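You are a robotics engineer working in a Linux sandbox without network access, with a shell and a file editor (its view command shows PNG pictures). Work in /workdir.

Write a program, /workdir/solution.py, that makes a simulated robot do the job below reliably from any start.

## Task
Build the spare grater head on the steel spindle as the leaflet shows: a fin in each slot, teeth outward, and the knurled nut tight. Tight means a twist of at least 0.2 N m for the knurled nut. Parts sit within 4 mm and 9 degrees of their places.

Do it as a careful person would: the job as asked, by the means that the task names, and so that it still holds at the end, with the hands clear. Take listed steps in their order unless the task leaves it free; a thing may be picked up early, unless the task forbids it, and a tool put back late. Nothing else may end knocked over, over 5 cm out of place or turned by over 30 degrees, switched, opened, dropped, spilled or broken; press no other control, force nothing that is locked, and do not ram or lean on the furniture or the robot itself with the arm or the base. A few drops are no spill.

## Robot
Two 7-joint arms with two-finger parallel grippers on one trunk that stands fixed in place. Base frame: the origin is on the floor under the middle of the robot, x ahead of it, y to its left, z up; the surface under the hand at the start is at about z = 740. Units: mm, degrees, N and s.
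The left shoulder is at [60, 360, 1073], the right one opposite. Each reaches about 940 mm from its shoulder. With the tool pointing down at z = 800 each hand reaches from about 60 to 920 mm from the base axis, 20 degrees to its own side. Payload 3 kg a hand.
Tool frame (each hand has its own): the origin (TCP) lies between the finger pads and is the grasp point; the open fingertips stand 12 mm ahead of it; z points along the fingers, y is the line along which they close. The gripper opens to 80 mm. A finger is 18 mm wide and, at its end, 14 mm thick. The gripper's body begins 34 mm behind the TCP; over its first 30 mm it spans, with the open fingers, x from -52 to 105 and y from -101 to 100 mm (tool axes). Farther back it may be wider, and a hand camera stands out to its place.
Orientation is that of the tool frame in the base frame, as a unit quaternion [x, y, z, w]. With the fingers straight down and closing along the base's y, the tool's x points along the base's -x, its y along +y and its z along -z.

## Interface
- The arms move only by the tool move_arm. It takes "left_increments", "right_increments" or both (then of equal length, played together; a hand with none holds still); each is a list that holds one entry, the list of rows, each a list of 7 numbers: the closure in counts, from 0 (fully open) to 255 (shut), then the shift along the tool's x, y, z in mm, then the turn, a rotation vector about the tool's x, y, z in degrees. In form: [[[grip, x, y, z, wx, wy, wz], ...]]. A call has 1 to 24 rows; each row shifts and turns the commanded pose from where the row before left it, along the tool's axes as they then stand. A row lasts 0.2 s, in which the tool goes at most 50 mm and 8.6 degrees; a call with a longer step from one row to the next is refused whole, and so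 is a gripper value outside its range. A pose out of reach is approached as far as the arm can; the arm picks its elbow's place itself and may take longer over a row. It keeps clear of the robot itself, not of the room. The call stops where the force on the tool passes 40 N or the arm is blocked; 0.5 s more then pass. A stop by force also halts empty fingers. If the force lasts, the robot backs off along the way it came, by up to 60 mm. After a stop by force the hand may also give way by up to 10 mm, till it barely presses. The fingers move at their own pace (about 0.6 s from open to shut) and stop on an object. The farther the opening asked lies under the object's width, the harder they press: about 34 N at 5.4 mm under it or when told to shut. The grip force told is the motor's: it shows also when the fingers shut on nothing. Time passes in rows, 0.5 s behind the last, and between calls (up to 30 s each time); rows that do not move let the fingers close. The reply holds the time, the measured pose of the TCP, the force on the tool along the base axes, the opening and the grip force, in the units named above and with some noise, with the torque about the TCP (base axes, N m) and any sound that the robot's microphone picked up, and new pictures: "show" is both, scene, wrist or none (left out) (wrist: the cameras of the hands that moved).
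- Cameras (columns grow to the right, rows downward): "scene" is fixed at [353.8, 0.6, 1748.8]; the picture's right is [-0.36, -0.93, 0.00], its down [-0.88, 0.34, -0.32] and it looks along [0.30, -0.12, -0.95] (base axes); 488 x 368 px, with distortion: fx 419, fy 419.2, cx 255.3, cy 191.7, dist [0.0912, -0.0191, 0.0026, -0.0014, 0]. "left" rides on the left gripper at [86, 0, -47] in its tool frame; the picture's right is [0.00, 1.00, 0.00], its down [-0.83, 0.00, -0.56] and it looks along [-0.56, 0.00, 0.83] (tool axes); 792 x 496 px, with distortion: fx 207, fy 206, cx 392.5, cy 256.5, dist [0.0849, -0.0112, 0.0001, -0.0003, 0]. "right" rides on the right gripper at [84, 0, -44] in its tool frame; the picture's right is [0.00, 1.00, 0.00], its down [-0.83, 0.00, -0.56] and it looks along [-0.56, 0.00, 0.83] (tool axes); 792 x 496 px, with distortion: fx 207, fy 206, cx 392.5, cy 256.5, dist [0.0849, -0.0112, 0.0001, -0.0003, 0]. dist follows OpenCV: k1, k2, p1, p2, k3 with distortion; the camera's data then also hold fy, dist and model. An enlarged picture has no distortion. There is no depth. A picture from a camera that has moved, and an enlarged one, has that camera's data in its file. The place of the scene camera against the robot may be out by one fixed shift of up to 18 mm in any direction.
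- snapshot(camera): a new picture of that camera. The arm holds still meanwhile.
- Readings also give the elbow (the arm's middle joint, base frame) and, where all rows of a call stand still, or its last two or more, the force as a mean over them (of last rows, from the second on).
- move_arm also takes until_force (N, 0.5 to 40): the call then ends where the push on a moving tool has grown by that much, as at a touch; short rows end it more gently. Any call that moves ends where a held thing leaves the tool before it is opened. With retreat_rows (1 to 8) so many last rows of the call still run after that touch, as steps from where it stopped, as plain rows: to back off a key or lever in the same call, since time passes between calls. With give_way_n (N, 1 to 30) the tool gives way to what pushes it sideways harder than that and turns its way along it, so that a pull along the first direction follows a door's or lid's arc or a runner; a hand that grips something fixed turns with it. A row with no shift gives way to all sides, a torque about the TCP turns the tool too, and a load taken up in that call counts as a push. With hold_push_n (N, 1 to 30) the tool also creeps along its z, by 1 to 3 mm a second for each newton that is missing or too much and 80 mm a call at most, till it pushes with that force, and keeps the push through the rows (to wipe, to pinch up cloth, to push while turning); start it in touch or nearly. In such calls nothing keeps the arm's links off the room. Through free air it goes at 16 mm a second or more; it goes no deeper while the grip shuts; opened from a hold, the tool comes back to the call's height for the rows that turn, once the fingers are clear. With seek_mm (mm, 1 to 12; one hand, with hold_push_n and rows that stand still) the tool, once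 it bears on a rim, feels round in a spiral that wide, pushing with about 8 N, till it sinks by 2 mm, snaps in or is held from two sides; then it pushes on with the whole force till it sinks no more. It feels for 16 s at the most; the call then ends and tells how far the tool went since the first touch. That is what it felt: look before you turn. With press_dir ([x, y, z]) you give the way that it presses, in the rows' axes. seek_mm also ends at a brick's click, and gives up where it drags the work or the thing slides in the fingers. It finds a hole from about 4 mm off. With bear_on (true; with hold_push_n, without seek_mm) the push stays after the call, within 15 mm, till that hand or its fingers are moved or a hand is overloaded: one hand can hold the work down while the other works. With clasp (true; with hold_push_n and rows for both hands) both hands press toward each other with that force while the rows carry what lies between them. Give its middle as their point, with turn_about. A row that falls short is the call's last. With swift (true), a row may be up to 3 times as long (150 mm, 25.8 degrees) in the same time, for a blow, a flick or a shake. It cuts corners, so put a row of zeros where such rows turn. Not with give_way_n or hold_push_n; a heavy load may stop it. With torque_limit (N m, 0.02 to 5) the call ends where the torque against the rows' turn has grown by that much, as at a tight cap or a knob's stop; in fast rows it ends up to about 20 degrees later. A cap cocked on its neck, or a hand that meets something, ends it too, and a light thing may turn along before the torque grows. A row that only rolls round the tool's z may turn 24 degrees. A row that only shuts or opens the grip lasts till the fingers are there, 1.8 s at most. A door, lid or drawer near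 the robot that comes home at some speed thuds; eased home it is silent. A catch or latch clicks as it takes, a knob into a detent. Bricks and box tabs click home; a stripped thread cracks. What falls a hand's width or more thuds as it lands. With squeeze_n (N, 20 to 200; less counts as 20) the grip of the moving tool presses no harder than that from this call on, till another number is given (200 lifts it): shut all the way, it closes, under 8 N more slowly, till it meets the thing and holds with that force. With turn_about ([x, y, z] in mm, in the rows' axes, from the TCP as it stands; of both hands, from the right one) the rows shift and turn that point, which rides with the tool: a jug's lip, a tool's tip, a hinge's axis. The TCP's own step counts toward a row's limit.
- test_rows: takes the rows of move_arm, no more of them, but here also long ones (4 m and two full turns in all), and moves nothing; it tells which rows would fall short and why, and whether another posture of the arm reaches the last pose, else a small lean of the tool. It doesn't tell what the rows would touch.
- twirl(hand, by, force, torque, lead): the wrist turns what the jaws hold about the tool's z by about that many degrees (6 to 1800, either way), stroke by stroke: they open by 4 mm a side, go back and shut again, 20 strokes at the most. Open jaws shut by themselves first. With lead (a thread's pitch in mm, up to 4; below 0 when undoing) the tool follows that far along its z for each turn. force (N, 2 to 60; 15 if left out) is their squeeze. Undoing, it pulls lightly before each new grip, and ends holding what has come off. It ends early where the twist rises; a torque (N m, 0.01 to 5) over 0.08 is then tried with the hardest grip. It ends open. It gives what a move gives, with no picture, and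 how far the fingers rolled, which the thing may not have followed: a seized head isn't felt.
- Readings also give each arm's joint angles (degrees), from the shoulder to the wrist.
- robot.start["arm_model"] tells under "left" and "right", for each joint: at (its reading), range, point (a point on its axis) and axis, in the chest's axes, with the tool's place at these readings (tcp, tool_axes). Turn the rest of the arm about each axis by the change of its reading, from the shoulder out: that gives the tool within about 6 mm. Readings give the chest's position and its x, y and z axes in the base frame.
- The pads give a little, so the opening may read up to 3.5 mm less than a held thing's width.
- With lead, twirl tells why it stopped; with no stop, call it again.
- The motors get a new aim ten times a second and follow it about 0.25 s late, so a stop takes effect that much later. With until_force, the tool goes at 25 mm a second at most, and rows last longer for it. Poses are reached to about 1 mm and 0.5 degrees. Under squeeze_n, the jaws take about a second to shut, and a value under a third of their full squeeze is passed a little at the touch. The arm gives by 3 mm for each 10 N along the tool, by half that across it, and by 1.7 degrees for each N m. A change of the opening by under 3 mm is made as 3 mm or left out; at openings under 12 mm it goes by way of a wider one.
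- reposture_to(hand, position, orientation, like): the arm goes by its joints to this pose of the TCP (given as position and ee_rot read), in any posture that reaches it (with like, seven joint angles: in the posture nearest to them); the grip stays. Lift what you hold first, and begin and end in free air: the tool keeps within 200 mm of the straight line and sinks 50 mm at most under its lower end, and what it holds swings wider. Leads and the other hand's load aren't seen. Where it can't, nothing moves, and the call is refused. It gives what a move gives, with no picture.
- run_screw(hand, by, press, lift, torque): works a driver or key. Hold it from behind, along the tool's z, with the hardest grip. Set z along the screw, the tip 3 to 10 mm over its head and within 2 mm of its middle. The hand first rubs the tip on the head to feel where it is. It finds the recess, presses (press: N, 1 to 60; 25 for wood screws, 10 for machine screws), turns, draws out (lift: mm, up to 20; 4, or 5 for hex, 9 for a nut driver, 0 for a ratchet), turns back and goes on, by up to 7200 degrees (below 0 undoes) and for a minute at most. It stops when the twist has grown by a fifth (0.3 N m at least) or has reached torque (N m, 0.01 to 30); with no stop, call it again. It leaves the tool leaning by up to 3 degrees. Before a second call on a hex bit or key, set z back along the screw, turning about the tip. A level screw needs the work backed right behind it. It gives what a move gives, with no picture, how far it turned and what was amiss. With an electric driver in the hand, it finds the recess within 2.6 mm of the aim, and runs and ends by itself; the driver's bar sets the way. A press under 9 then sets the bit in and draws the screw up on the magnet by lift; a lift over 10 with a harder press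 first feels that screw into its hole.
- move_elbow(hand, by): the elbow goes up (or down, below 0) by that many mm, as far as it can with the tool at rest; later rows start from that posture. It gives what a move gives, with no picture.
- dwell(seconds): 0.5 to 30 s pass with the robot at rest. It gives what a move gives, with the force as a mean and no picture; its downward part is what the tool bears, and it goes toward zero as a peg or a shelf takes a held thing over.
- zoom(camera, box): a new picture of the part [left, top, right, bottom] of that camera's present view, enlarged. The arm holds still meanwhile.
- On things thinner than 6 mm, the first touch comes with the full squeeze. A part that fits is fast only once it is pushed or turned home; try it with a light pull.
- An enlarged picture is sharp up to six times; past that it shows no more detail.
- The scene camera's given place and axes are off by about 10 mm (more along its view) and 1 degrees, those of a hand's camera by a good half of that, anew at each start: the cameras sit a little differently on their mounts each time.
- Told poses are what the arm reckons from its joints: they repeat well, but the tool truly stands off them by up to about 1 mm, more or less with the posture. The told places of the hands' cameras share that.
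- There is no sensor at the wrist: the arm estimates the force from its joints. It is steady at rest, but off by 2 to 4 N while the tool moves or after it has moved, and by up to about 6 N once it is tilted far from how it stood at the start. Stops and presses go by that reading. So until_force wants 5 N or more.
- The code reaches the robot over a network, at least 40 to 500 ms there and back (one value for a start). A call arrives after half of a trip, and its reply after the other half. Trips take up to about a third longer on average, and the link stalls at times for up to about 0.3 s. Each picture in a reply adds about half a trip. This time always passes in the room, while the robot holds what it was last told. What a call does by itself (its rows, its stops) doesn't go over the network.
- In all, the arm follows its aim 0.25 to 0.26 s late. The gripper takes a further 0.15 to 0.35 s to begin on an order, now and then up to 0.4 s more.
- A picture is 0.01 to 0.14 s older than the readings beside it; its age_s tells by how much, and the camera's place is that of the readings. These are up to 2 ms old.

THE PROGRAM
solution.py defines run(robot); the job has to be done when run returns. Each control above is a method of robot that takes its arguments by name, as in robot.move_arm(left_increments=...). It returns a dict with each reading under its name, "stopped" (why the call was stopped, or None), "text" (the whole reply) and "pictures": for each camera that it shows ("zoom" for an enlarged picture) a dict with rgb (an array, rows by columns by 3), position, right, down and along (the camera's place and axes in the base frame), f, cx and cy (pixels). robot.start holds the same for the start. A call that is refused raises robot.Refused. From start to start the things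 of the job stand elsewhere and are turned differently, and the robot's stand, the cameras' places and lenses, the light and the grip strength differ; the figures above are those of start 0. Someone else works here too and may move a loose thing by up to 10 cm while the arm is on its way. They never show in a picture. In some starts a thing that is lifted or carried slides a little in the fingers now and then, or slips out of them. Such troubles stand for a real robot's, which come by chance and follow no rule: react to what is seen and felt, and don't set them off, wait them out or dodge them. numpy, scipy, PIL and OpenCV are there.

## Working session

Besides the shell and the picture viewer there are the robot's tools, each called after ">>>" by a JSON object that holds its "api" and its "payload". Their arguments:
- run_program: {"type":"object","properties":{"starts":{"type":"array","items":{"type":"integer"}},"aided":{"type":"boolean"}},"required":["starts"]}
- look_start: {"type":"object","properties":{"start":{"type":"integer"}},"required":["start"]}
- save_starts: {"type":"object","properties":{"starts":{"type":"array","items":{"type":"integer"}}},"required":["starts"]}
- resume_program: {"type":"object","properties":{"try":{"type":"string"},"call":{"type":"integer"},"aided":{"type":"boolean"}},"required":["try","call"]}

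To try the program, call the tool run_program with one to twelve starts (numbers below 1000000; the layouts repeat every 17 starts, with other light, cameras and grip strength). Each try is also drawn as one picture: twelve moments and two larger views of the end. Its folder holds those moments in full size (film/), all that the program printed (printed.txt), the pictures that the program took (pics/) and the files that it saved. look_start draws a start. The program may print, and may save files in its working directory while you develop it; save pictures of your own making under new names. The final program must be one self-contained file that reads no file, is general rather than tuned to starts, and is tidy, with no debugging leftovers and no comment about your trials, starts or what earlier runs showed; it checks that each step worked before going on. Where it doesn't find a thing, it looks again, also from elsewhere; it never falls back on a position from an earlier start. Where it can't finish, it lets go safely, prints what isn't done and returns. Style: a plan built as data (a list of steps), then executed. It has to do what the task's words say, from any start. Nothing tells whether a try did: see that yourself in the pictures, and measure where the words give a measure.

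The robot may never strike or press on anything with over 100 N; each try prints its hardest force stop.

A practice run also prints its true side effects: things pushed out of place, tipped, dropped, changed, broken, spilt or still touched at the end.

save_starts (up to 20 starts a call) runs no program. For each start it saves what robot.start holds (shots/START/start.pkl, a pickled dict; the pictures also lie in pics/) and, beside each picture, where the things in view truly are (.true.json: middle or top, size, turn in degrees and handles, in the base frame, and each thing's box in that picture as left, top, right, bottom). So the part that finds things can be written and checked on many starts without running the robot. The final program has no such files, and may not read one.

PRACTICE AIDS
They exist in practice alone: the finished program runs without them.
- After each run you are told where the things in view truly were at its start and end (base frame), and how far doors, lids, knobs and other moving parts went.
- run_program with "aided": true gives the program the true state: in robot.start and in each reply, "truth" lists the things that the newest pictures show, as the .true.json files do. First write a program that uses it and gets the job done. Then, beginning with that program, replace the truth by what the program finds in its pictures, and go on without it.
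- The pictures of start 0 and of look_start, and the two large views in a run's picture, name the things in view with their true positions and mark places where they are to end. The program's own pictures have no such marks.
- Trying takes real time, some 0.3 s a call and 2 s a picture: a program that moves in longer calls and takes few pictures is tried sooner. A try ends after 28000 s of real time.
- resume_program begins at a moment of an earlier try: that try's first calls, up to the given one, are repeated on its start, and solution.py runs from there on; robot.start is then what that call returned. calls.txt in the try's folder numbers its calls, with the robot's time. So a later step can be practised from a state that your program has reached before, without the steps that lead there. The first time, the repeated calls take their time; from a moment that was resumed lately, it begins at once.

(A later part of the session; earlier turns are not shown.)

View /workdir/tmp/m.png

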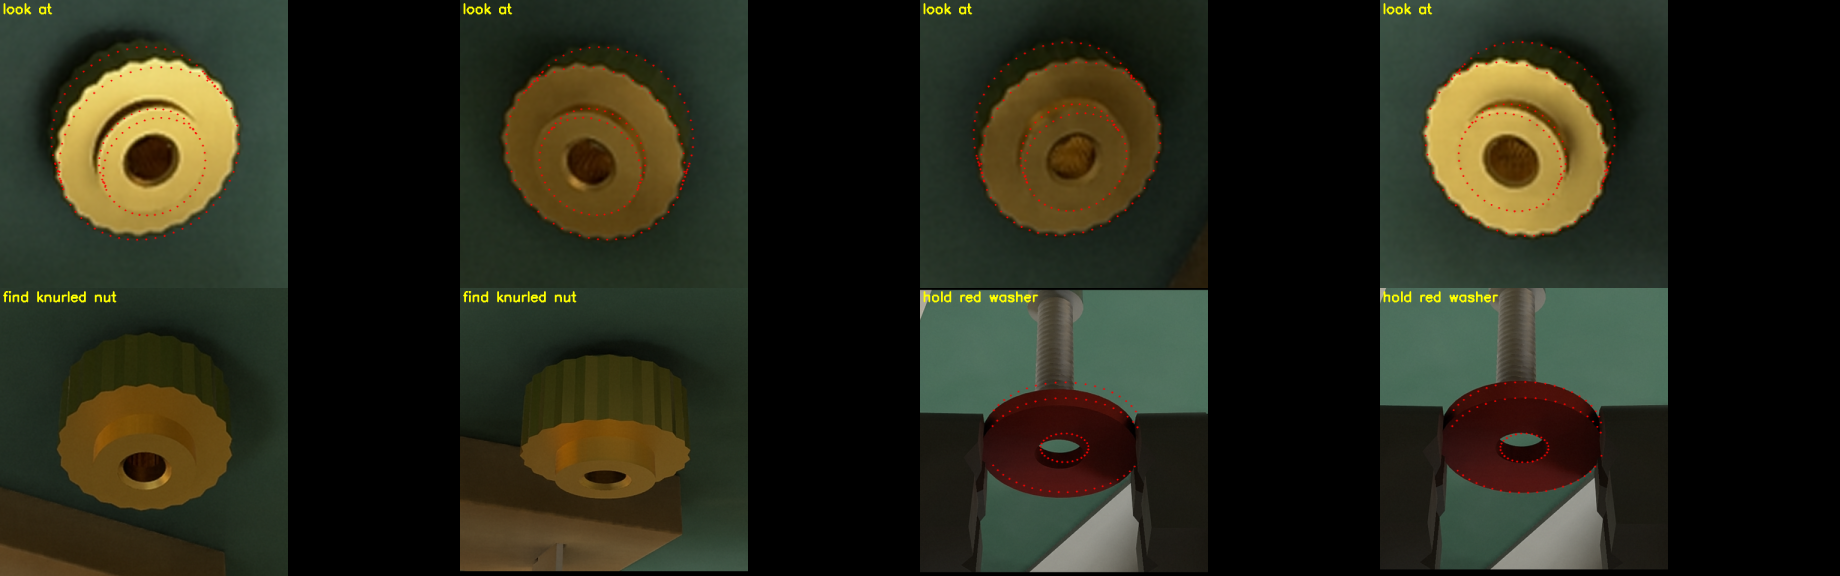

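```bash
cd /workdir; ls dev dev/src; wc -l dev/src/*; cat dev/build.sh; cat dev/src/a_geometry.py dev/src/b_hand.py dev/src/c_shapes.py
```

```text
dev:
base.py
base2.py
build.sh
collect.py
dry.py
ed.py
fit0.py
layouts.py
lib.py
mont.py
p_parts.py
pics.py
rec.py
show.sh
src
src_028
src_034
sum.py
t1.py
t10.py
t11.py
t12.py
t13.py
t14.py
t15.py
t16.py
t17.py
t18.py
t19.py
t2.py
t20.py
t21.py
t22.py
t23.py
t24.py
t25.py
t26.py
t27.py
t3.py
t4.py
t5.py
t6.py
t7.py
t8.py
t9.py
x_drop.py
x_drop2.py
x_head.py
x_look.py
x_parts.py
x_pinch.py
x_ret.py

dev/src:
a_geometry.py
b_hand.py
c_shapes.py
d_fit.py
e_map.py
f_bench.py
g_cell.py
h_look.py
i_parts.py
j_fins.py
k_job.py
   93 dev/src/a_geometry.py
  283 dev/src/b_hand.py
  135 dev/src/c_shapes.py
  114 dev/src/d_fit.py
  172 dev/src/e_map.py
  167 dev/src/f_bench.py
  142 dev/src/g_cell.py
  200 dev/src/h_look.py
  299 dev/src/i_parts.py
  264 dev/src/j_fins.py
   79 dev/src/k_job.py
 1948 total
#!/bin/bash
cd /workdir
if [ "$1" = final ]; then cat dev/src/*.py | grep -v '#DEV$' > solution.py; else cat dev/src/*.py dev/rec.py > solution.py; fi
python3 -m py_compile solution.py && wc -l solution.py
"""Builds the spare grater head on the steel spindle, guided by the two hand cameras.

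Lengths are in mm and angles in degrees.  A tool pose is [x, y, z, yaw, lean]: at yaw 0 the
camera is on the robot's side of the fingers, and a positive lean raises the camera.
"""
from collections import Counter
from contextlib import suppress
from copy import copy
from dataclasses import dataclass
from functools import cached_property
from itertools import product

import cv2
import numpy as np
from scipy.optimize import least_squares
from scipy.spatial.transform import Rotation


class Trouble(Exception):
    """Something did not go as planned; the step may be tried again."""


class NoWay(Trouble):
    """No pose was found that is both clear and in reach."""


# ---------------------------------------------------------------- geometry

def frame(place=(0, 0, 0), yaw=0.0, pitch=0.0):
    T = np.eye(4)
    cy, sy, cp, sp = (f(np.radians(a)) for a in (yaw, pitch) for f in (np.cos, np.sin))
    T[:3, :3] = [[cy * cp, -sy, cy * sp], [sy * cp, cy, sy * sp], [-sp, 0, cp]]
    T[:3, 3] = place
    return T


def frame_of(axes, place):
    u, _, vt = np.linalg.svd(axes)
    T = frame(place)
    T[:3, :3] = u @ vt
    return T


def nudge(step):
    """The frame of a shift followed by a rotation vector."""
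    T = frame(step[:3])
    T[:3, :3] = cv2.Rodrigues(np.radians(step[3:6]))[0]
    return T


def inverse(T):
    return np.linalg.inv(T)


def carry(T, points):
    return np.asarray(points, float) @ T[:3, :3].T + T[:3, 3]


def tool_frame(pose):
    return frame(pose[:3], pose[3], 180 + pose[4])


def yaw_of(T):
    return np.degrees(np.arctan2(-T[0, 1], T[1, 1]))


def heading(yaw):
    return frame(yaw=yaw)[:3, 0]


def bearing(vector):
    return np.degrees(np.arctan2(vector[1], vector[0]))


def wrap(angle, period=360.0):
    return (angle + period / 2) % period - period / 2


def raised(pose, by):
    return pose + [0, 0, by, 0, 0]


def lattice(low, high, spacing=8.0):
    """Points that fill a box."""
    axes = [np.linspace(a, b, int(np.ceil((b - a) / spacing)) + 1) for a, b in zip(low, high)]
    return np.stack(np.meshgrid(*axes), -1).reshape(-1, 3)


def pose_for(point, in_tool, yaw, lean):
    """The tool pose that brings a point of the tool frame to a point of the room."""
    return np.r_[point - carry(tool_frame([0, 0, 0, yaw, lean]), in_tool), yaw, lean]


# ---------------------------------------------------------------- cameras and arms

def camera_frame(picture):
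    return frame_of(np.stack([picture[k] for k in ('right', 'down', 'along')], 1), picture['position'])


class Lens:
    def __init__(self, picture):
        self.size = np.array(picture['rgb'].shape[1::-1])
        self.focal = np.array([picture['f'], picture.get('fy', picture['f'])])
        self.centre = np.array([picture['cx'], picture['cy']])
        self.distortion = np.array(picture.get('dist', np.zeros(5)), float)

    def pixels(self, points):
        """Where points of the camera frame show; points behind the camera land far outside."""
        xy = points[..., :2] / np.maximum(points[..., 2:], 1e-3)
        if self.distortion.any():
            k1, k2, p1, p2, _ = self.distortion
            x, y = xy[..., 0], xy[..., 1]
            r2 = np.minimum(x * x + y * y, 5.0)
            scale = 1 + k1 * r2 + k2 * r2 * r2 + 2 * (p1 * y + p2 * x)
            xy = np.stack([x * scale + p2 * r2, y * scale + p1 * r2], -1)
        return xy * self.focal + self.centre

    def rays(self, pixels):
        xy = (pixels - self.centre) / self.focal
        for _ in range(12):
            rays = np.concatenate([xy, np.ones_like(xy[..., :1])], -1)
            xy = xy + 0.8 * (pixels - self.pixels(rays)) / self.focal
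        return rays

    def inside(self, pixels, border=0):
        return ((pixels >= border) & (pixels <= self.size - 1 - border)).all(-1)


class View:
    """A picture of a hand camera, with the place of the tool when it was taken."""

    def __init__(self, hand, picture):
        self.hand = hand
        self.rgb = picture['rgb']
        self.lens = Lens(picture)
        self.tool = camera_frame(picture) @ inverse(hand.told_mount)
        self.opening = hand.opening
        self.shade = cv2.GaussianBlur(np.sqrt(self.rgb.astype(np.float32) * 255), (0, 0), 1.1)

    @cached_property
    def edge_tensor(self):
        """At half size: the edges' doubled angles as vectors, of length one where they are strong."""
        small = cv2.GaussianBlur(self.shade, (0, 0), 1.3)[::2, ::2]
        gy, gx = np.gradient(small, axis=(0, 1))
        tensor = np.stack([(gx * gx - gy * gy).sum(2), 2 * (gx * gy).sum(2)], 2)
        return tensor / ((gx * gx + gy * gy).sum(2, keepdims=True) + 30)

    @property
    def camera(self):
        return self.tool @ self.hand.mount

    def pixels(self, points):
        return self.lens.pixels(carry(inverse(self.camera), points))

    def on_level(self, pixels, z):
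        """Where the lines of sight through these pixels meet a level plane."""
        rays = self.lens.rays(np.asarray(pixels, float)) @ self.camera[:3, :3].T
        eye = self.camera[:3, 3]
        return eye + rays * (z - eye[2]) / np.minimum(rays[..., 2:], -1e-3)


def finger_points(opening, closed):
    """Points of the tool frame that the fingers sweep as they shut."""
    one = np.vstack([lattice((-7, closed / 2, 12), (7, opening / 2 + 14, 12), 4),
                     lattice((-9, closed / 2, -6), (9, opening / 2 + 14, 10), 4),
                     lattice((-10, closed / 2, -34), (10, opening / 2 + 26, -14))])
    return np.vstack([one, one * [1, -1, 1]])


FINGERTIP, FLANGE = 12.0, (0, 0, -207)
BALL = np.array([p for p in lattice([-1] * 3, [1] * 3, 0.2) if p @ p < 1.01 and p[2] < 0.01])
BODY = np.vstack([lattice((-24, -102, -100), (24, 102, -34)), lattice((-52, -21, -85), (-24, 21, -45)),
                  lattice((-30, 0, -155), (30, 96, -100)), lattice((-16, -102, -118), (16, 0, -100)),
                  *(50 * BALL[BALL[:, 2] > -0.01] - [0, 0, z] for z in range(105, 260, 20))])


class Hand:
    ROW_SHIFT, ROW_TURN, MOST_ROWS = 45.0, 8.0, 24

    def __init__(self, robot, side):
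        self.robot, self.side = robot, side
        self.reading = robot.start
        picture = robot.start['pictures'].get(side) or robot.snapshot(camera=side)['pictures'][side]
        self.lens = Lens(picture)
        self.told_mount = inverse(self.tool) @ camera_frame(picture)
        self.mount = self.told_mount
        self.shoulder = np.add(robot.start['chest position'], robot.start['arm_model'][side]['point'][0])
        self.outward = np.sign(self.shoulder[1])
        self.roll_range = np.sort(-self.outward * np.array(robot.start['arm_model'][side]['range'][6]))
        self.grip = 0
        self.hold = None
        self.losses = []            # where things slipped out
        self.posture = None         # the joints' angles while it waits
        self.pad_views = []
        self.table_tint = None
        self.resync()

    @property
    def tool(self):
        return frame_of(Rotation.from_quat(self.reading[self.side + '_ee_rot']).as_matrix(),
                        self.reading[self.side + '_position'])

    @property
    def opening(self):
        return self.reading[self.side + '_opening']

    @property
    def joints(self):
        return self.reading[self.side + '_joint angles']

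    def wrist(self, pose):
        """The middle of the wrist and the angle of its last joint, for an elbow that is up."""
        tool = tool_frame(pose)
        flange = carry(tool, FLANGE)
        x, y, _ = (self.shoulder + [0, 0, 200] - flange) @ tool[:3, :3]
        upright = bearing(pose[:3] - self.shoulder) - pose[3]
        return flange + 88 * tool[:3, :2] @ (x, y) / np.hypot(x, y), upright + wrap(bearing((x, -y)) - upright)

    def bend(self, pose):
        """By how much the tool points down from the forearm.  Near nothing, the wrist may turn over."""
        arm = self.wrist(pose)[0] - self.shoulder
        out, stretch = heading(bearing(arm)), np.linalg.norm(arm)
        slope = np.arccos(min(1, (stretch ** 2 + 393 ** 2 - 327 ** 2) / (2 * 393 * stretch))) - np.arcsin(arm[2] / stretch)
        along = tool_frame(pose)[:3, 2]
        return np.degrees(np.arctan2(-along[2], along @ out) - slope) - 12

    def strain(self, pose):
        """How near a pose is to the arm's limits; it is out of reach above one."""
        wrist, roll = self.wrist(pose)
        low, high = self.roll_range
        stretch = np.linalg.norm(wrist - self.shoulder)
        return max(stretch / 717, 260 / stretch, 1 - self.bend(pose) / 150, abs(2 * roll - low - high) / (high - low - 12))

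    def yaws(self, point, step, first=0.0):
        """Of the yaws so many degrees apart, those that the last joint may allow at a point."""
        low, high = bearing(point - self.shoulder) - np.flip(self.roll_range)
        return np.arange(low + (first - low) % step, high, step)

    def outline(self, pose, extra=(0, 0, 0)):
        """Points of the room that the hand and the arm take up, with further ones of the tool frame."""
        eye = self.mount[:3, 3]
        camera = np.vstack([eye + lattice((-16, -16, -20), (20, 16, 14)), np.linspace((28, 0, -103), eye, 10)])
        wrist = self.wrist(pose)[0]
        forearm = [70 * BALL + wrist + share * (self.shoulder + [0, 0, 100] - wrist) for share in (0, 0.15, 0.3)]
        elbow = (self.shoulder[0], wrist[1] + 105 * self.outward, self.shoulder[2] + 320)
        return np.vstack([carry(tool_frame(pose), np.vstack([BODY * [1, self.outward, 1], camera, extra])), *forearm, elbow])

    def can_follow(self, poses):
        turns = np.linalg.norm(np.diff([self.pose, *poses], axis=0)[:, 3:], axis=1)
        step = max(30, turns.sum() / (self.MOST_ROWS - len(poses)))
        frames = [tool_frame(p) for a, b, turn in zip([self.pose, *poses], poses, turns)
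                  for p in np.linspace(a, b, 2 + int(turn / step))[1:]]
        verdict = self.robot.test_rows(**{self.side + '_increments': [self.rows(frames)]})['text']
        self.verdict = verdict  #DEV
        return 'every row is in reach' in verdict

    @property
    def measured_pose(self):
        """Its yaw counts the full turns that the last joint has made."""
        tool = self.tool
        yaw = yaw_of(tool)
        pose = np.r_[tool[:3, 3], yaw, np.degrees(np.arctan2(-tool[:3, 2] @ heading(yaw), -tool[2, 2]))]
        return pose + [0, 0, 0, 360 * round((self.wrist(pose)[1] + self.outward * self.joints[6]) / 360), 0]

    def resync(self):
        """Takes the measured pose as the commanded one, as the robot does after a stop."""
        self.aim, self.pose = self.tool, self.measured_pose

    def rows(self, frames):
        steps = [inverse(a) @ b for a, b in zip([self.aim] + frames, frames)]
        return [[self.grip, *map(float, T[:3, 3]),
                 *map(float, Rotation.from_matrix(T[:3, :3]).as_rotvec(degrees=True))] for T in steps]

    def send(self, rows, **options):
        """Plays rows.  Tells what cut them short, if anything did."""
        self.reading = self.robot.move_arm(**{self.side + '_increments': [rows]}, **options)
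        if 'left the tool' in (self.reading['stopped'] or '') or self.hold and self.opening < 0.4:
            log('SLIP', getattr(self.hold.thing, 'name', 'fin') if self.hold else None, self.tool[:3, 3], self.reading['clock'])  #DEV
            self.lose()
            raise Trouble(f'what the {self.side} hand held has slipped out')
        return self.reading['stopped'] or next((key for key in self.reading if 'out of reach' in key), None)

    def lose(self):
        self.hold = None
        self.losses.append(self.tool[:3, 3])
        self.resync()

    def move(self, goal, shift=ROW_SHIFT, **options):
        """Goes straight to a pose.  Tells what cut the way short, if anything did."""
        span = goal - self.pose
        count = max(np.linalg.norm(span[:3]) / shift, np.linalg.norm(span[3:]) / self.ROW_TURN, 1)
        poses = np.linspace(self.pose, goal, int(np.ceil(count)) + 1)[1:]
        for first in range(0, len(poses), self.MOST_ROWS):
            batch = poses[first:first + self.MOST_ROWS]
            hindrance = self.send(self.rows([tool_frame(pose) for pose in batch]), **options)
            if hindrance:
                return hindrance
            self.aim, self.pose = tool_frame(batch[-1]), batch[-1]
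        return None

    def go(self, goal, shift=ROW_SHIFT):
        hindrance = self.move(goal, shift)
        if hindrance:
            self.resync()
            raise Trouble(f'the {self.side} arm was held up ({hindrance})')

    def settle(self, pose, point=(0, 0, 0), swing=1.5, within=0.25):
        """Brings a point of the tool to where this pose has it.

        The joints stick on very short moves, so each correction comes in anew from above and aside.
        """
        aim = pose
        for _ in range(4):
            self.go(aim + [0, swing, 3, 0, 0], shift=12)
            self.go(aim, shift=1.5)
            miss = carry(tool_frame(pose), point) - carry(self.tool, point)
            log('   settle', miss)  #DEV
            if np.hypot(*miss[:2]) < within:
                break
            aim = aim + [*miss, 0, 0]

    def sink(self, by, shift=2.0):
        """Goes down by so much, or till it touches something.  Tells whether it went all the way."""
        hindrance = self.move(raised(self.pose, -by), shift, until_force=6)
        if hindrance:
            self.pose = raised(self.pose, self.tool[2, 3] - self.pose[2])
            self.aim = tool_frame(self.pose)
        return not hindrance

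    def rise(self, by, shift=ROW_SHIFT):
        self.go(raised(self.pose, by), shift)

    def press(self, shift=(0, 0, 0), rows=6, **options):
        """Presses the fingertips down on what they touch, while the tool goes by a level shift."""
        frames = [frame(share * np.array(shift)) @ self.aim for share in np.linspace(0, 1, rows + 1)[1:]]
        self.send(self.rows(frames), hold_push_n=8, press_dir=[float(v) for v in -self.aim[2, :3]], **options)
        self.resync()

    def reposture(self, pose):
        """Goes to a pose by the joints, into the posture that the arm has while it waits."""
        tool = tool_frame(pose)
        self.reading = self.robot.reposture_to(hand=self.side, position=tool[:3, 3].tolist(), like=self.posture,
                                               orientation=Rotation.from_matrix(tool[:3, :3]).as_quat().tolist())
        self.resync()

    def raise_elbow(self):
        """Lifts the elbow if it has drifted to one side."""
        aside = heading(bearing(self.pose[:3] - self.shoulder) + 90) @ (self.reading[self.side + '_elbow'] - self.shoulder)
        if abs(aside) > 50:
            self.reading = self.robot.move_elbow(hand=self.side, by=200)
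            log('elbow', aside, heading(bearing(self.pose[:3] - self.shoulder) + 90) @ (self.reading[self.side + '_elbow'] - self.shoulder))  #DEV

    def ask(self, opening):
        self.grip = int(round(255 * (1 - opening / 80)))

    def jaws(self, opening):
        self.ask(opening)
        self.send([[self.grip, 0, 0, 0, 0, 0, 0]], squeeze_n=200)

    def release(self, opening):
        self.jaws(opening)
        self.hold = None

    def snapshot(self):
        return View(self, self.robot.snapshot(camera=self.side)['pictures'][self.side])

    def zoom(self, points):
        """An enlarged picture that holds these points of the room."""
        pixels = self.lens.pixels(carry(inverse(self.tool @ self.mount), points))
        low, high = pixels.min(0), pixels.max(0)
        size = self.lens.size * np.clip(((high - low + 6) / self.lens.size).max(), 1 / 6, 0.9)
        corner = np.clip((low + high - size) / 2, 0, self.lens.size - 1 - size)
        box = [int(v) for v in (*corner, *(corner + size))]
        return View(self, self.robot.zoom(camera=self.side, box=box)['pictures']['zoom'])


# ---------------------------------------------------------------- shapes
# A shape gives the edges that an eye sees of it: rows of a point and the edge's direction.

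def line(a, b, spacing=1.5):
    a, b = np.array(a, float), np.array(b, float)
    count = max(2, int(np.linalg.norm(b - a) / spacing))
    points = a + (np.arange(count)[:, None] + 0.5) / count * (b - a)
    return np.hstack([points, np.tile((b - a) / np.linalg.norm(b - a), (count, 1))])


def ring(radius, z):
    a = np.linspace(0, 2 * np.pi, int(18 + 3 * radius), endpoint=False)
    return np.stack([radius * np.cos(a), radius * np.sin(a), z + 0 * a, -np.sin(a), np.cos(a), 0 * a], 1)


def path(corners, spacing=1.5):
    return np.vstack([line(a, b, spacing) for a, b in zip(corners, corners[1:])])


def rectangle(half_x, half_y, z, spacing=1.5):
    return path([(i * half_x, j * half_y, z) for i, j in ((1, 1), (-1, 1), (-1, -1), (1, -1), (1, 1))], spacing)


def moved(T, edges):
    return np.hstack([carry(T, edges[:, :3]), edges[:, 3:] @ T[:3, :3].T])


class Turned:
    """A body of revolution about z: its (radius, z) profile from the bottom up, and further edges."""

    def __init__(self, profile, *marks):
        self.profile = np.array(profile, float)
        self.marks = marks
        self.radius, self.height = self.profile.max(0)

    def drum(self):
        """The widest piece alone, with its middle at the origin; and the height of that middle."""
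        low, high = self.profile[self.profile[:, 0] > self.radius - 0.3, 1]
        return Turned([(self.radius, (low - high) / 2), (self.radius, (high - low) / 2)]), (low + high) / 2

    def flanks(self, eye):
        for (r0, z0), (r1, z1) in zip(self.profile, self.profile[1:]):
            if z1 - z0 > 2:
                cosine = (r0 + (r1 - r0) / (z1 - z0) * (eye[2] - z0)) / np.hypot(*eye[:2])
                for side in (-1, 1) if abs(cosine) < 1 else ():
                    out = heading(bearing(eye) + side * np.degrees(np.arccos(cosine)))
                    yield line(r0 * out + [0, 0, z0], r1 * out + [0, 0, z1])

    def edges(self, eye):
        edges = np.vstack([*(ring(r, z) for r, z in self.profile), *self.flanks(eye), *self.marks])
        sight = eye - edges[:, :3]
        steps = np.arange(1.0, 90.0, 1.5)[:, None, None]
        x, y, z = (edges[:, :3] + steps * sight / np.linalg.norm(sight, axis=1, keepdims=True)).T
        radius = np.interp(z, self.profile[:, 1], self.profile[:, 0], left=0, right=0)
        return edges[~(np.hypot(x, y) < radius - 0.15).any(1)]


class Flat:
    """A shape whose edges are the same from wherever it is seen."""

    def __init__(self, *marks):
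        self.marks = np.vstack(marks)

    def edges(self, eye):
        return self.marks


def pads(opening):
    """The sharp edges of both finger pads, in the tool frame."""
    edges = np.vstack([line((-8.7, 2.5, -6.6), (-8.7, 7.5, -6.6), 0.5), line((-6, 8.02, -7), (7, 8.02, -7)),
                       line((8.77, 9.4, -6), (8.77, 9.4, 6), 0.8), line((6.75, 7.5, 10.1), (6.75, 2.5, 10.1), 0.5)])
    edges[:, 1] += opening / 2
    shape = Flat(edges, edges * [1, -1, 1, 1, -1, 1])
    shape.on_fingers = True
    return shape


SLOT_EDGES = path([(14, 1.23, 14), (23.7, 1.23, 14), (23.7, -1.23, 14), (14, -1.23, 14)])
STAND_SHAPE = Turned([(13.9, 11.6), (13.9, 43.9), (4.5, 44), (4.5, 64), (12, 64.05), (12, 68.1)], rectangle(39.95, 39.95, 10.6, 3))
PLATE_SHAPE = Turned([(29.05, 0), (29.05, 4)], ring(7.5, 4))
HUB_SHAPE = Turned([(27.95, 0.4), (27.8, 14)], rectangle(5.57, 5.57, 0.4), rectangle(5.57, 5.57, 14),
                   *(moved(frame(yaw=a), SLOT_EDGES) for a in range(0, 360, 45)))
CAP_SHAPE = Turned([(20.5, 0), (20.5, 11.9), (12, 18)], ring(3.2, 18))
WASHER_SHAPE = Turned([(11, 0), (11, 2.5)], ring(3.35, 2.5))
NUT_SHAPE = Turned([(7.5, 0), (7.5, 4.2), (13.5, 4.25), (13.5, 15.5)], ring(12.4, 15.55))

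FIN_OUTLINE = np.array([(13, 0), (13, 10.4), (17.5, 10.5), (20, 13.3), (22.5, 16.5), (24.2, 20.2), (25.4, 24), (25.8, 28.3),
                        (25.4, 32.3), (24.4, 36.3), (22.6, 40), (20.5, 43.5), (17.3, 46.3), (13.8, 48.5), (10, 49.5),
                        (5, 50), (5, 56), (0, 56)])


FIN_MIDDLE = np.array([12.9, 0, 28])
FIN_BULK = lattice((0, -1, 0), (25.8, 1, 56))
FIN_IN_HUB = frame((10, 0, 4))
HOLDER_SLOTS = [frame((-6.5, y, 4)) for y in range(-133, 134, 38)]


class Fin:
    """The edges of a fin down to that height.  Its origin is the foot of its spine, and its teeth point along x."""

    def __init__(self, lowest):
        rim = np.vstack([FIN_OUTLINE, (0, 0), FIN_OUTLINE[0]])
        sides = [path(np.insert(rim, 1, y, axis=1)) for y in (-0.75, 0.75)]
        ends = [line((u, -0.4, v), (u, 0.4, v), 0.08) for u, v in FIN_OUTLINE[[0, -1]]]
        edges = np.vstack(sides + ends)
        self.marks = edges[edges[:, 2] >= lowest]

    def edges(self, eye):
        sight, (x, y, _), along = eye - self.marks[:, :3], self.marks[:, :3].T, self.marks[:, 3:]
        rim_shows = sight[:, 0] * along[:, 2] - sight[:, 2] * along[:, 0] >= 0
        return self.marks[rim_shows | (y * eye[1] > 3)]


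class Holder:
    """The fin holder, with a fin standing in one slot or with open slots."""

    def __init__(self, standing=None, open_slots=()):
        self.standing = standing
        self.marks = [moved(HOLDER_SLOTS[fin] @ frame((6.5, 0, 0)), rectangle(7.2, 1.1, 10, 0.5)) for fin in open_slots]

    def edges(self, eye):
        near = 25 * np.sign(eye[0])
        edges = [rectangle(24.8, 154.8, 14, 2), line((near, -155, 0.3), (near, 155, 0.3), 2), *self.marks]
        if self.standing is not None:
            slot = HOLDER_SLOTS[self.standing]
            edges.append(moved(slot, Fin(11).edges(carry(inverse(slot), eye))))
        return np.vstack(edges)


def spindle_shape(lowest):
    """The spindle down to that height above the table."""
    thread = [(2.9, max(lowest, 134.05)), (2.9, 157), (2, 158)]
    return Turned([(4.8, lowest), (4.8, 134)] + thread if lowest < 134 else thread)
```

```bash
cd /workdir; cat dev/src/d_fit.py dev/src/e_map.py
```

```text
# ---------------------------------------------------------------- fitting shapes to pictures

class Sight:
    """The edges of a shape as one picture should show them, and the edges found near them."""

    def __init__(self, view, shape, seen_as):
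        self.view = view
        edges = shape.edges(inverse(seen_as)[:3, 3])
        points = carry(seen_as, edges[:, :3])
        pixels = view.lens.pixels(points)
        along = view.lens.pixels(carry(seen_as, edges[:, :3] + 0.1 * edges[:, 3:])) - pixels
        shown = view.lens.inside(pixels, 4)
        if not getattr(shape, 'on_fingers', False):
            shown &= ~behind_fingers(view, points)
        self.points, self.pixels = edges[shown, :3], pixels[shown]
        self.along = along[shown] / np.linalg.norm(along[shown], axis=1, keepdims=True)
        self.across = self.along[:, ::-1] * [1, -1]
        if len(self.points) < 12:
            raise Trouble('a thing is out of view')

    def hunt(self, reach):
        """The shift of the whole outline, up to so many pixels, that lies best on edges; and how well."""
        tensor = self.view.edge_tensor
        steps = np.arange(-(reach // 2), reach // 2 + 1, dtype=int)
        every = slice(None, None, len(self.points) // 200 + 1)
        u, v = np.rint(self.pixels[every] / 2).astype(int).T
        nx, ny = self.across[every].T
        rows = np.clip(v + steps[:, None, None], 0, tensor.shape[0] - 1)
        columns = np.clip(u + steps[None, :, None], 0, tensor.shape[1] - 1)
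        weights = np.stack([nx * nx - ny * ny, 2 * nx * ny], 1).astype(np.float32)
        score = np.einsum('abnk,nk->ab', tensor[rows, columns], weights) / len(u)
        row, column = np.unravel_index(score.argmax(), score.shape)
        return 2.0 * np.array([steps[column], steps[row]]), score.max()

    def match(self, reach, shift=0.0):
        """Finds the sharpest edge across each point, rather a near one than a far one."""
        offsets = np.arange(-reach - 2, reach + 2.1, 0.5)
        grid = (self.pixels + shift)[:, None] + offsets[:, None] * self.across[:, None]
        strips = [(grid + t * self.along[:, None]).astype(np.float32) for t in (-2, 0, 2)]
        profile = np.mean([cv2.remap(self.view.shade, g, None, cv2.INTER_LINEAR, borderMode=cv2.BORDER_REPLICATE)
                           for g in strips], 0)
        slope = np.linalg.norm(profile[:, 4:] - profile[:, :-4], axis=2)
        peak = (slope[:, 1:-1] >= slope[:, :-2]) & (slope[:, 1:-1] >= slope[:, 2:])
        best = (slope[:, 1:-1] * peak * np.exp(-0.5 * (offsets[3:-3] / reach) ** 2)).argmax(1)
        each = np.arange(len(best))
        before, at, after = (slope[each, best + k] for k in range(3))
        fine = np.clip(0.25 * (before - after) / np.minimum(before - 2 * at + after, -1e-6), -0.5, 0.5)
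        self.found = self.pixels + shift + (offsets[best + 3] + fine)[:, None] * self.across
        self.weight = peak[each, best] * np.clip((at - 2) / 8, 0, 1)

    def misses(self, seen_as):
        return ((self.view.lens.pixels(carry(seen_as, self.points)) - self.found) * self.across).sum(1)


def behind_fingers(view, points):
    """Which points of the camera frame the fingers or the gripper's body hide."""
    eye, points = view.hand.mount[:3, 3], carry(view.hand.mount, points)
    hidden = np.zeros(len(points), bool)
    for x in (20, 10, 5, 0, -5, -10):
        share = (eye[0] - x) / np.maximum(eye[0] - points[:, 0], 1e-6)
        _, y, z = (eye + share[:, None] * (points - eye)).T
        out = abs(y) - view.opening / 2
        finger = (x < 15) & (z < 12.6) & (out > -0.4) & (out < 15.5 + np.clip(-6 - z, 0, 13))
        hidden |= (share < 1) & (finger | (z < -33) & (abs(y) < 106))
    return hidden


def fit(scene, start, spread, hunt=0, reaches=(8, 5, 3)):
    """Adjusts numbers till the shapes of a scene lie on the edges of their pictures.

    scene(numbers) lists (view, shape, the shape's frame in the camera frame); spread tells how far
    each number may be from its start.  Gives the numbers and the least share of edges found.
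    """
    start, spread = np.array(start, float), np.array(spread, float)
    numbers, strayed = start, np.zeros(len(start))
    for stage, reach in enumerate(reaches):
        sights = [Sight(*entry) for entry in scene(numbers)]
        for sight in sights:
            sight.match(reach, sight.hunt(hunt)[0] if hunt and not stage else 0.0)

        def residuals(scaled):
            misses = np.concatenate([s.weight * s.misses(entry[2]) for s, entry in zip(sights, scene(start + scaled * spread))])
            soft = reach / 4 if stage else 10.0
            return np.r_[np.sign(misses) * soft * np.sqrt(np.log1p((misses / soft) ** 2)) / 2, scaled]

        strayed = least_squares(residuals, strayed, max_nfev=25, xtol=1e-4).x
        numbers = start + spread * strayed
    shares = [np.mean((abs(s.misses(entry[2])) < 1.5) & (s.weight > 0.25)) for s, entry in zip(sights, scene(numbers))]
    return numbers, min(shares)


def measure(views, shape, guess, spread, hunt=30):
    """Where a shape is, and the share of its edges that show there.

    The spread is that of a nudge of the guess.  The arm is a little off its told place in each
    picture; the last picture counts as the true one.
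    """
    def scene(numbers):
        place, slack = guess @ nudge(numbers), [*numbers[6:].reshape(-1, 3), np.zeros(3)]
        return [(view, shape, inverse(view.camera) @ frame(astray) @ place) for view, astray in zip(views, slack)]

    spread = spread + [0.2] * 3 * (len(views) - 1)
    numbers, share = fit(scene, np.zeros(len(spread)), spread, hunt)
    return guess @ nudge(numbers), share


def best_of(views, shape, guesses):
    """Where a shape is, if it lies near one of many guesses; and the share of its edges that show there."""
    def promise(guess):
        return sum(Sight(view, shape, inverse(view.camera) @ guess).hunt(60)[1] for view in views)

    return max((measure(views, shape, guess, [12] * 3 + [8] * 3, 60) for guess in sorted(guesses, key=promise)[-10:]), key=lambda found: found[1])


# ---------------------------------------------------------------- the table from above

CELL, CORNER, CELLS = 2.0, np.array([250.0, -640.0]), (400, 540)
GRID = CORNER + CELL * np.stack(np.indices(CELLS), -1)

# log(red / green) and log(blue / green), counted from the table's own
COLOURS = {'table': (0, 0), 'blue': (-0.11, 0.62), 'gold': (0.47, -0.56), 'red': (1.19, 0.1),
           'pine': (0.45, -0.16), 'walnut': (0.62, -0.06), 'white': (0.3, 0.15)}


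def chroma(rgb):
    logs = np.log(rgb.astype(np.float32) + 8)
    return logs[..., [0, 2]] - logs[..., [1]]


def colours_at(view, points):
    pixels = view.pixels(points).astype(np.float32)
    return cv2.remap(view.rgb, pixels.reshape(-1, points.shape[-2], 2), None, cv2.INTER_LINEAR, borderMode=cv2.BORDER_REPLICATE)


def part_colour(view, points):
    """Which of the parts' colours these points show."""
    tint = np.median(chroma(colours_at(view, points)[0]), 0) - view.hand.table_tint
    return min(('blue', 'gold', 'red'), key=lambda name: np.linalg.norm(tint - COLOURS[name]))


def box(half_x, half_y, x=0.0):
    return np.array([(x + i * half_x, j * half_y, 0) for i, j in ((1, 1), (-1, 1), (-1, -1), (1, -1))], float)


def disc(radius):
    return ring(radius, 0)[:, :3]


def cells_of(points):
    return tuple(np.clip(np.rint((points[..., :2] - CORNER) / CELL).astype(int), 0, np.subtract(CELLS, 1)).T)


def paint(image, points, value, corner=CORNER):
    cells = np.rint((points[:, 1::-1] - corner[::-1]) / CELL * 16).astype(np.int32)
    return cv2.fillConvexPoly(image, cv2.convexHull(cells), value, shift=4)


def kernel(radius):
    steps = np.arange(-int(radius / CELL), int(radius / CELL) + 1)
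    return (np.hypot(steps, steps[:, None]) <= radius / CELL + 0.3).astype(np.uint8)


def patches(mask):
    """A mask without its specks and gaps."""
    mask = cv2.morphologyEx(mask.astype(np.uint8), cv2.MORPH_OPEN, np.ones((2, 2), np.uint8))
    return cv2.morphologyEx(mask, cv2.MORPH_CLOSE, kernel(16)) > 0


class TopView:
    """A wide picture laid out on the table, with a colour name's index for each cell."""

    def __init__(self, view, table):
        self.eye, self.level = view.camera[:3, 3], table + 10
        points = carry(inverse(view.camera), np.dstack([GRID, np.full(CELLS, self.level)]).reshape(-1, 3))
        pixels = view.lens.pixels(points).reshape(*CELLS, 2).astype(np.float32)
        hidden = cv2.dilate(behind_fingers(view, points).reshape(CELLS).astype(np.uint8), kernel(2))
        self.seen = cv2.erode((view.lens.inside(pixels) & (hidden == 0)).astype(np.uint8), kernel(8)) > 0
        rgb = cv2.GaussianBlur(cv2.remap(view.rgb, pixels, None, cv2.INTER_LINEAR, borderMode=cv2.BORDER_REPLICATE), (0, 0), 0.7)
        tint = chroma(rgb)
        view.hand.table_tint = np.median(tint[self.seen & (tint[..., 0] < -0.1) & (tint[..., 1] < 0.1)], 0)
        self.colour = np.argmin([((tint - view.hand.table_tint - c) ** 2).sum(-1) for c in COLOURS.values()], 0)
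        self.white = self.colour == list(COLOURS).index('white')
        light = np.log(rgb.mean(-1) + 8)
        self.busy = (self.colour > 0) | (abs(light - cv2.GaussianBlur(light, (0, 0), 3)) > 0.1)
        self.bare = (self.seen & ~patches(self.busy)).astype(np.uint8)

    def empty_at(self, z):
        """The cells where a line of sight to the bare table passes at this height."""
        stretch = (self.eye[2] - self.level) / (self.eye[2] - z)
        shift = (1 - stretch) * (self.eye[1::-1] - CORNER[::-1]) / CELL
        return cv2.warpAffine(self.bare, np.c_[stretch * np.eye(2), shift], CELLS[::-1], flags=cv2.WARP_INVERSE_MAP) > 0

    def past(self, blocks, margin):
        """The cells that are seen and not covered by these blocks."""
        covered = np.zeros(CELLS, np.uint8)
        for foot, top in blocks:
            stretch = (self.eye[2] - self.level) / max(self.eye[2] - top, 50)
            paint(covered, np.vstack([foot, self.eye + (foot - self.eye) * stretch]), 1)
        return self.seen & (cv2.dilate(covered, kernel(margin)) == 0)


def colour_share(tops, names):
    """For each cell, the share of the pictures that show one of these colours there."""
    wanted = [list(COLOURS).index(name) for name in names]
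    count = sum(top.seen & np.isin(top.colour, wanted) for top in tops)
    return (count / np.maximum(sum(top.seen for top in tops), 1)).astype(np.float32)


def table_top(tops):
    """The cells beyond the table's near edge."""
    cloth = cv2.erode((colour_share(tops, ['table']) > 0.9).astype(np.uint8), kernel(6))
    return np.logical_or.accumulate(cloth, 0)


def right_end(tops):
    """How far the table reaches to the right."""
    return np.median(GRID[0, (colour_share(tops, ['table'])[100:250] > 0.9).argmax(1), 1])


def likely_places(tops, outline, colours, yaws=(0,)):
    """The frames where a patch of this outline and these colours stands out, the best first.

    The first colour is the thing's own; in the others it may show where it shines.
    """
    own = 0.4 * (colour_share(tops, colours[:1]) > 0.3) + 0.6 * colour_share(tops, colours)
    foreign = colour_share(tops, [*colours, 'white'])
    half = int(np.linalg.norm(outline, axis=1).max() / CELL) + 9
    scores = []
    for yaw in yaws:
        patch = paint(np.zeros((2 * half + 1,) * 2, np.uint8), carry(frame(yaw=yaw), outline), 1, -np.full(2, half * CELL))
        band = cv2.dilate(patch, kernel(14)) - cv2.dilate(patch, kernel(4))
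        scores.append(cv2.filter2D(own, -1, patch / patch.sum()) - cv2.filter2D(foreign, -1, band / band.sum()))
    best, turn = np.max(scores, 0), np.argmax(scores, 0)
    peaks = np.argwhere(table_top(tops) & (best > 0.2) & (best >= cv2.dilate(best, kernel(20))))
    log('  peaks', colours[0], sorted({round(float(best[tuple(p)]), 2) for p in peaks})[::-1][:3])  #DEV
    return [frame((*GRID[i, j], 0), yaws[turn[i, j]]) for i, j in sorted(peaks, key=lambda p: -best[tuple(p)])]


def oddity(tops, blocks):
    """For each cell, how much round it is bare metal, or is neither table nor a known block."""
    tall = [(foot, top) for foot, top in blocks if top > tops[0].level + 30]
    count = sum(cv2.morphologyEx(top.white.astype(np.uint8), cv2.MORPH_OPEN, kernel(2)) & top.past(tall, 6)
                | top.busy & top.past(blocks, 6) for top in tops)
    return cv2.GaussianBlur(count / np.maximum(sum(top.seen for top in tops), 2), (0, 0), 10 / CELL)


def clutter_heights(tops, blocks, stand):
    """A height for each cell that is neither bare table nor a known block.

    Things count as rising away from the robot as the leaflets do, unless a camera sees past them.
    All but the leaflets, which are white and behind the spindle's stand, count as a cup's height taller.
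    """
    table = stand[2, 3]
    seen = [top.past(blocks, 18) for top in tops]
    busy = patches(np.any([top.busy & s for top, s in zip(tops, seen)], 0))
    white = patches(np.any([top.white & s for top, s in zip(tops, seen)], 0))
    paper = white & (GRID[..., 0] > stand[0, 3] + 40)
    extra = np.where(cv2.dilate(paper.astype(np.uint8), kernel(16)), 4, 60)
    rows = np.arange(CELLS[0])[:, None]
    busy &= (GRID[..., 0] > 420) | np.logical_or.accumulate(~busy, 0)
    depth = CELL * (rows - np.maximum.accumulate(np.where(busy, -200, rows), 0))
    heights = busy * np.minimum(extra + 1.75 * depth, 300)
    for height in range(10, 130, 10):
        empty = np.any([top.empty_at(table + height) for top in tops], 0)
        heights[empty] = np.minimum(heights, np.maximum(extra, height))[empty]
    return (table + heights).astype(np.float32)


class Heights:
    """How high things stand on the table, widened by each of several margins."""
    MARGINS = (2, 4, 6, 10, 16)

    def __init__(self, clutter, blocks):
        heights = clutter
        for foot, top in blocks:
            heights = np.maximum(heights, paint(np.zeros(CELLS, np.float32), foot, float(top)))
        self.widened = np.stack([cv2.dilate(heights, kernel(m)) + m / 4 for m in self.MARGINS], -1)

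    def lift_needed(self, points):
        """For each margin, by how much the points have to rise to be clear."""
        return (self.widened[cells_of(points)] - points[:, 2:]).max(0)

    def clearance(self, points):
        return max([m for m, lift in zip(self.MARGINS, self.lift_needed(points)) if lift <= 0], default=0)
```

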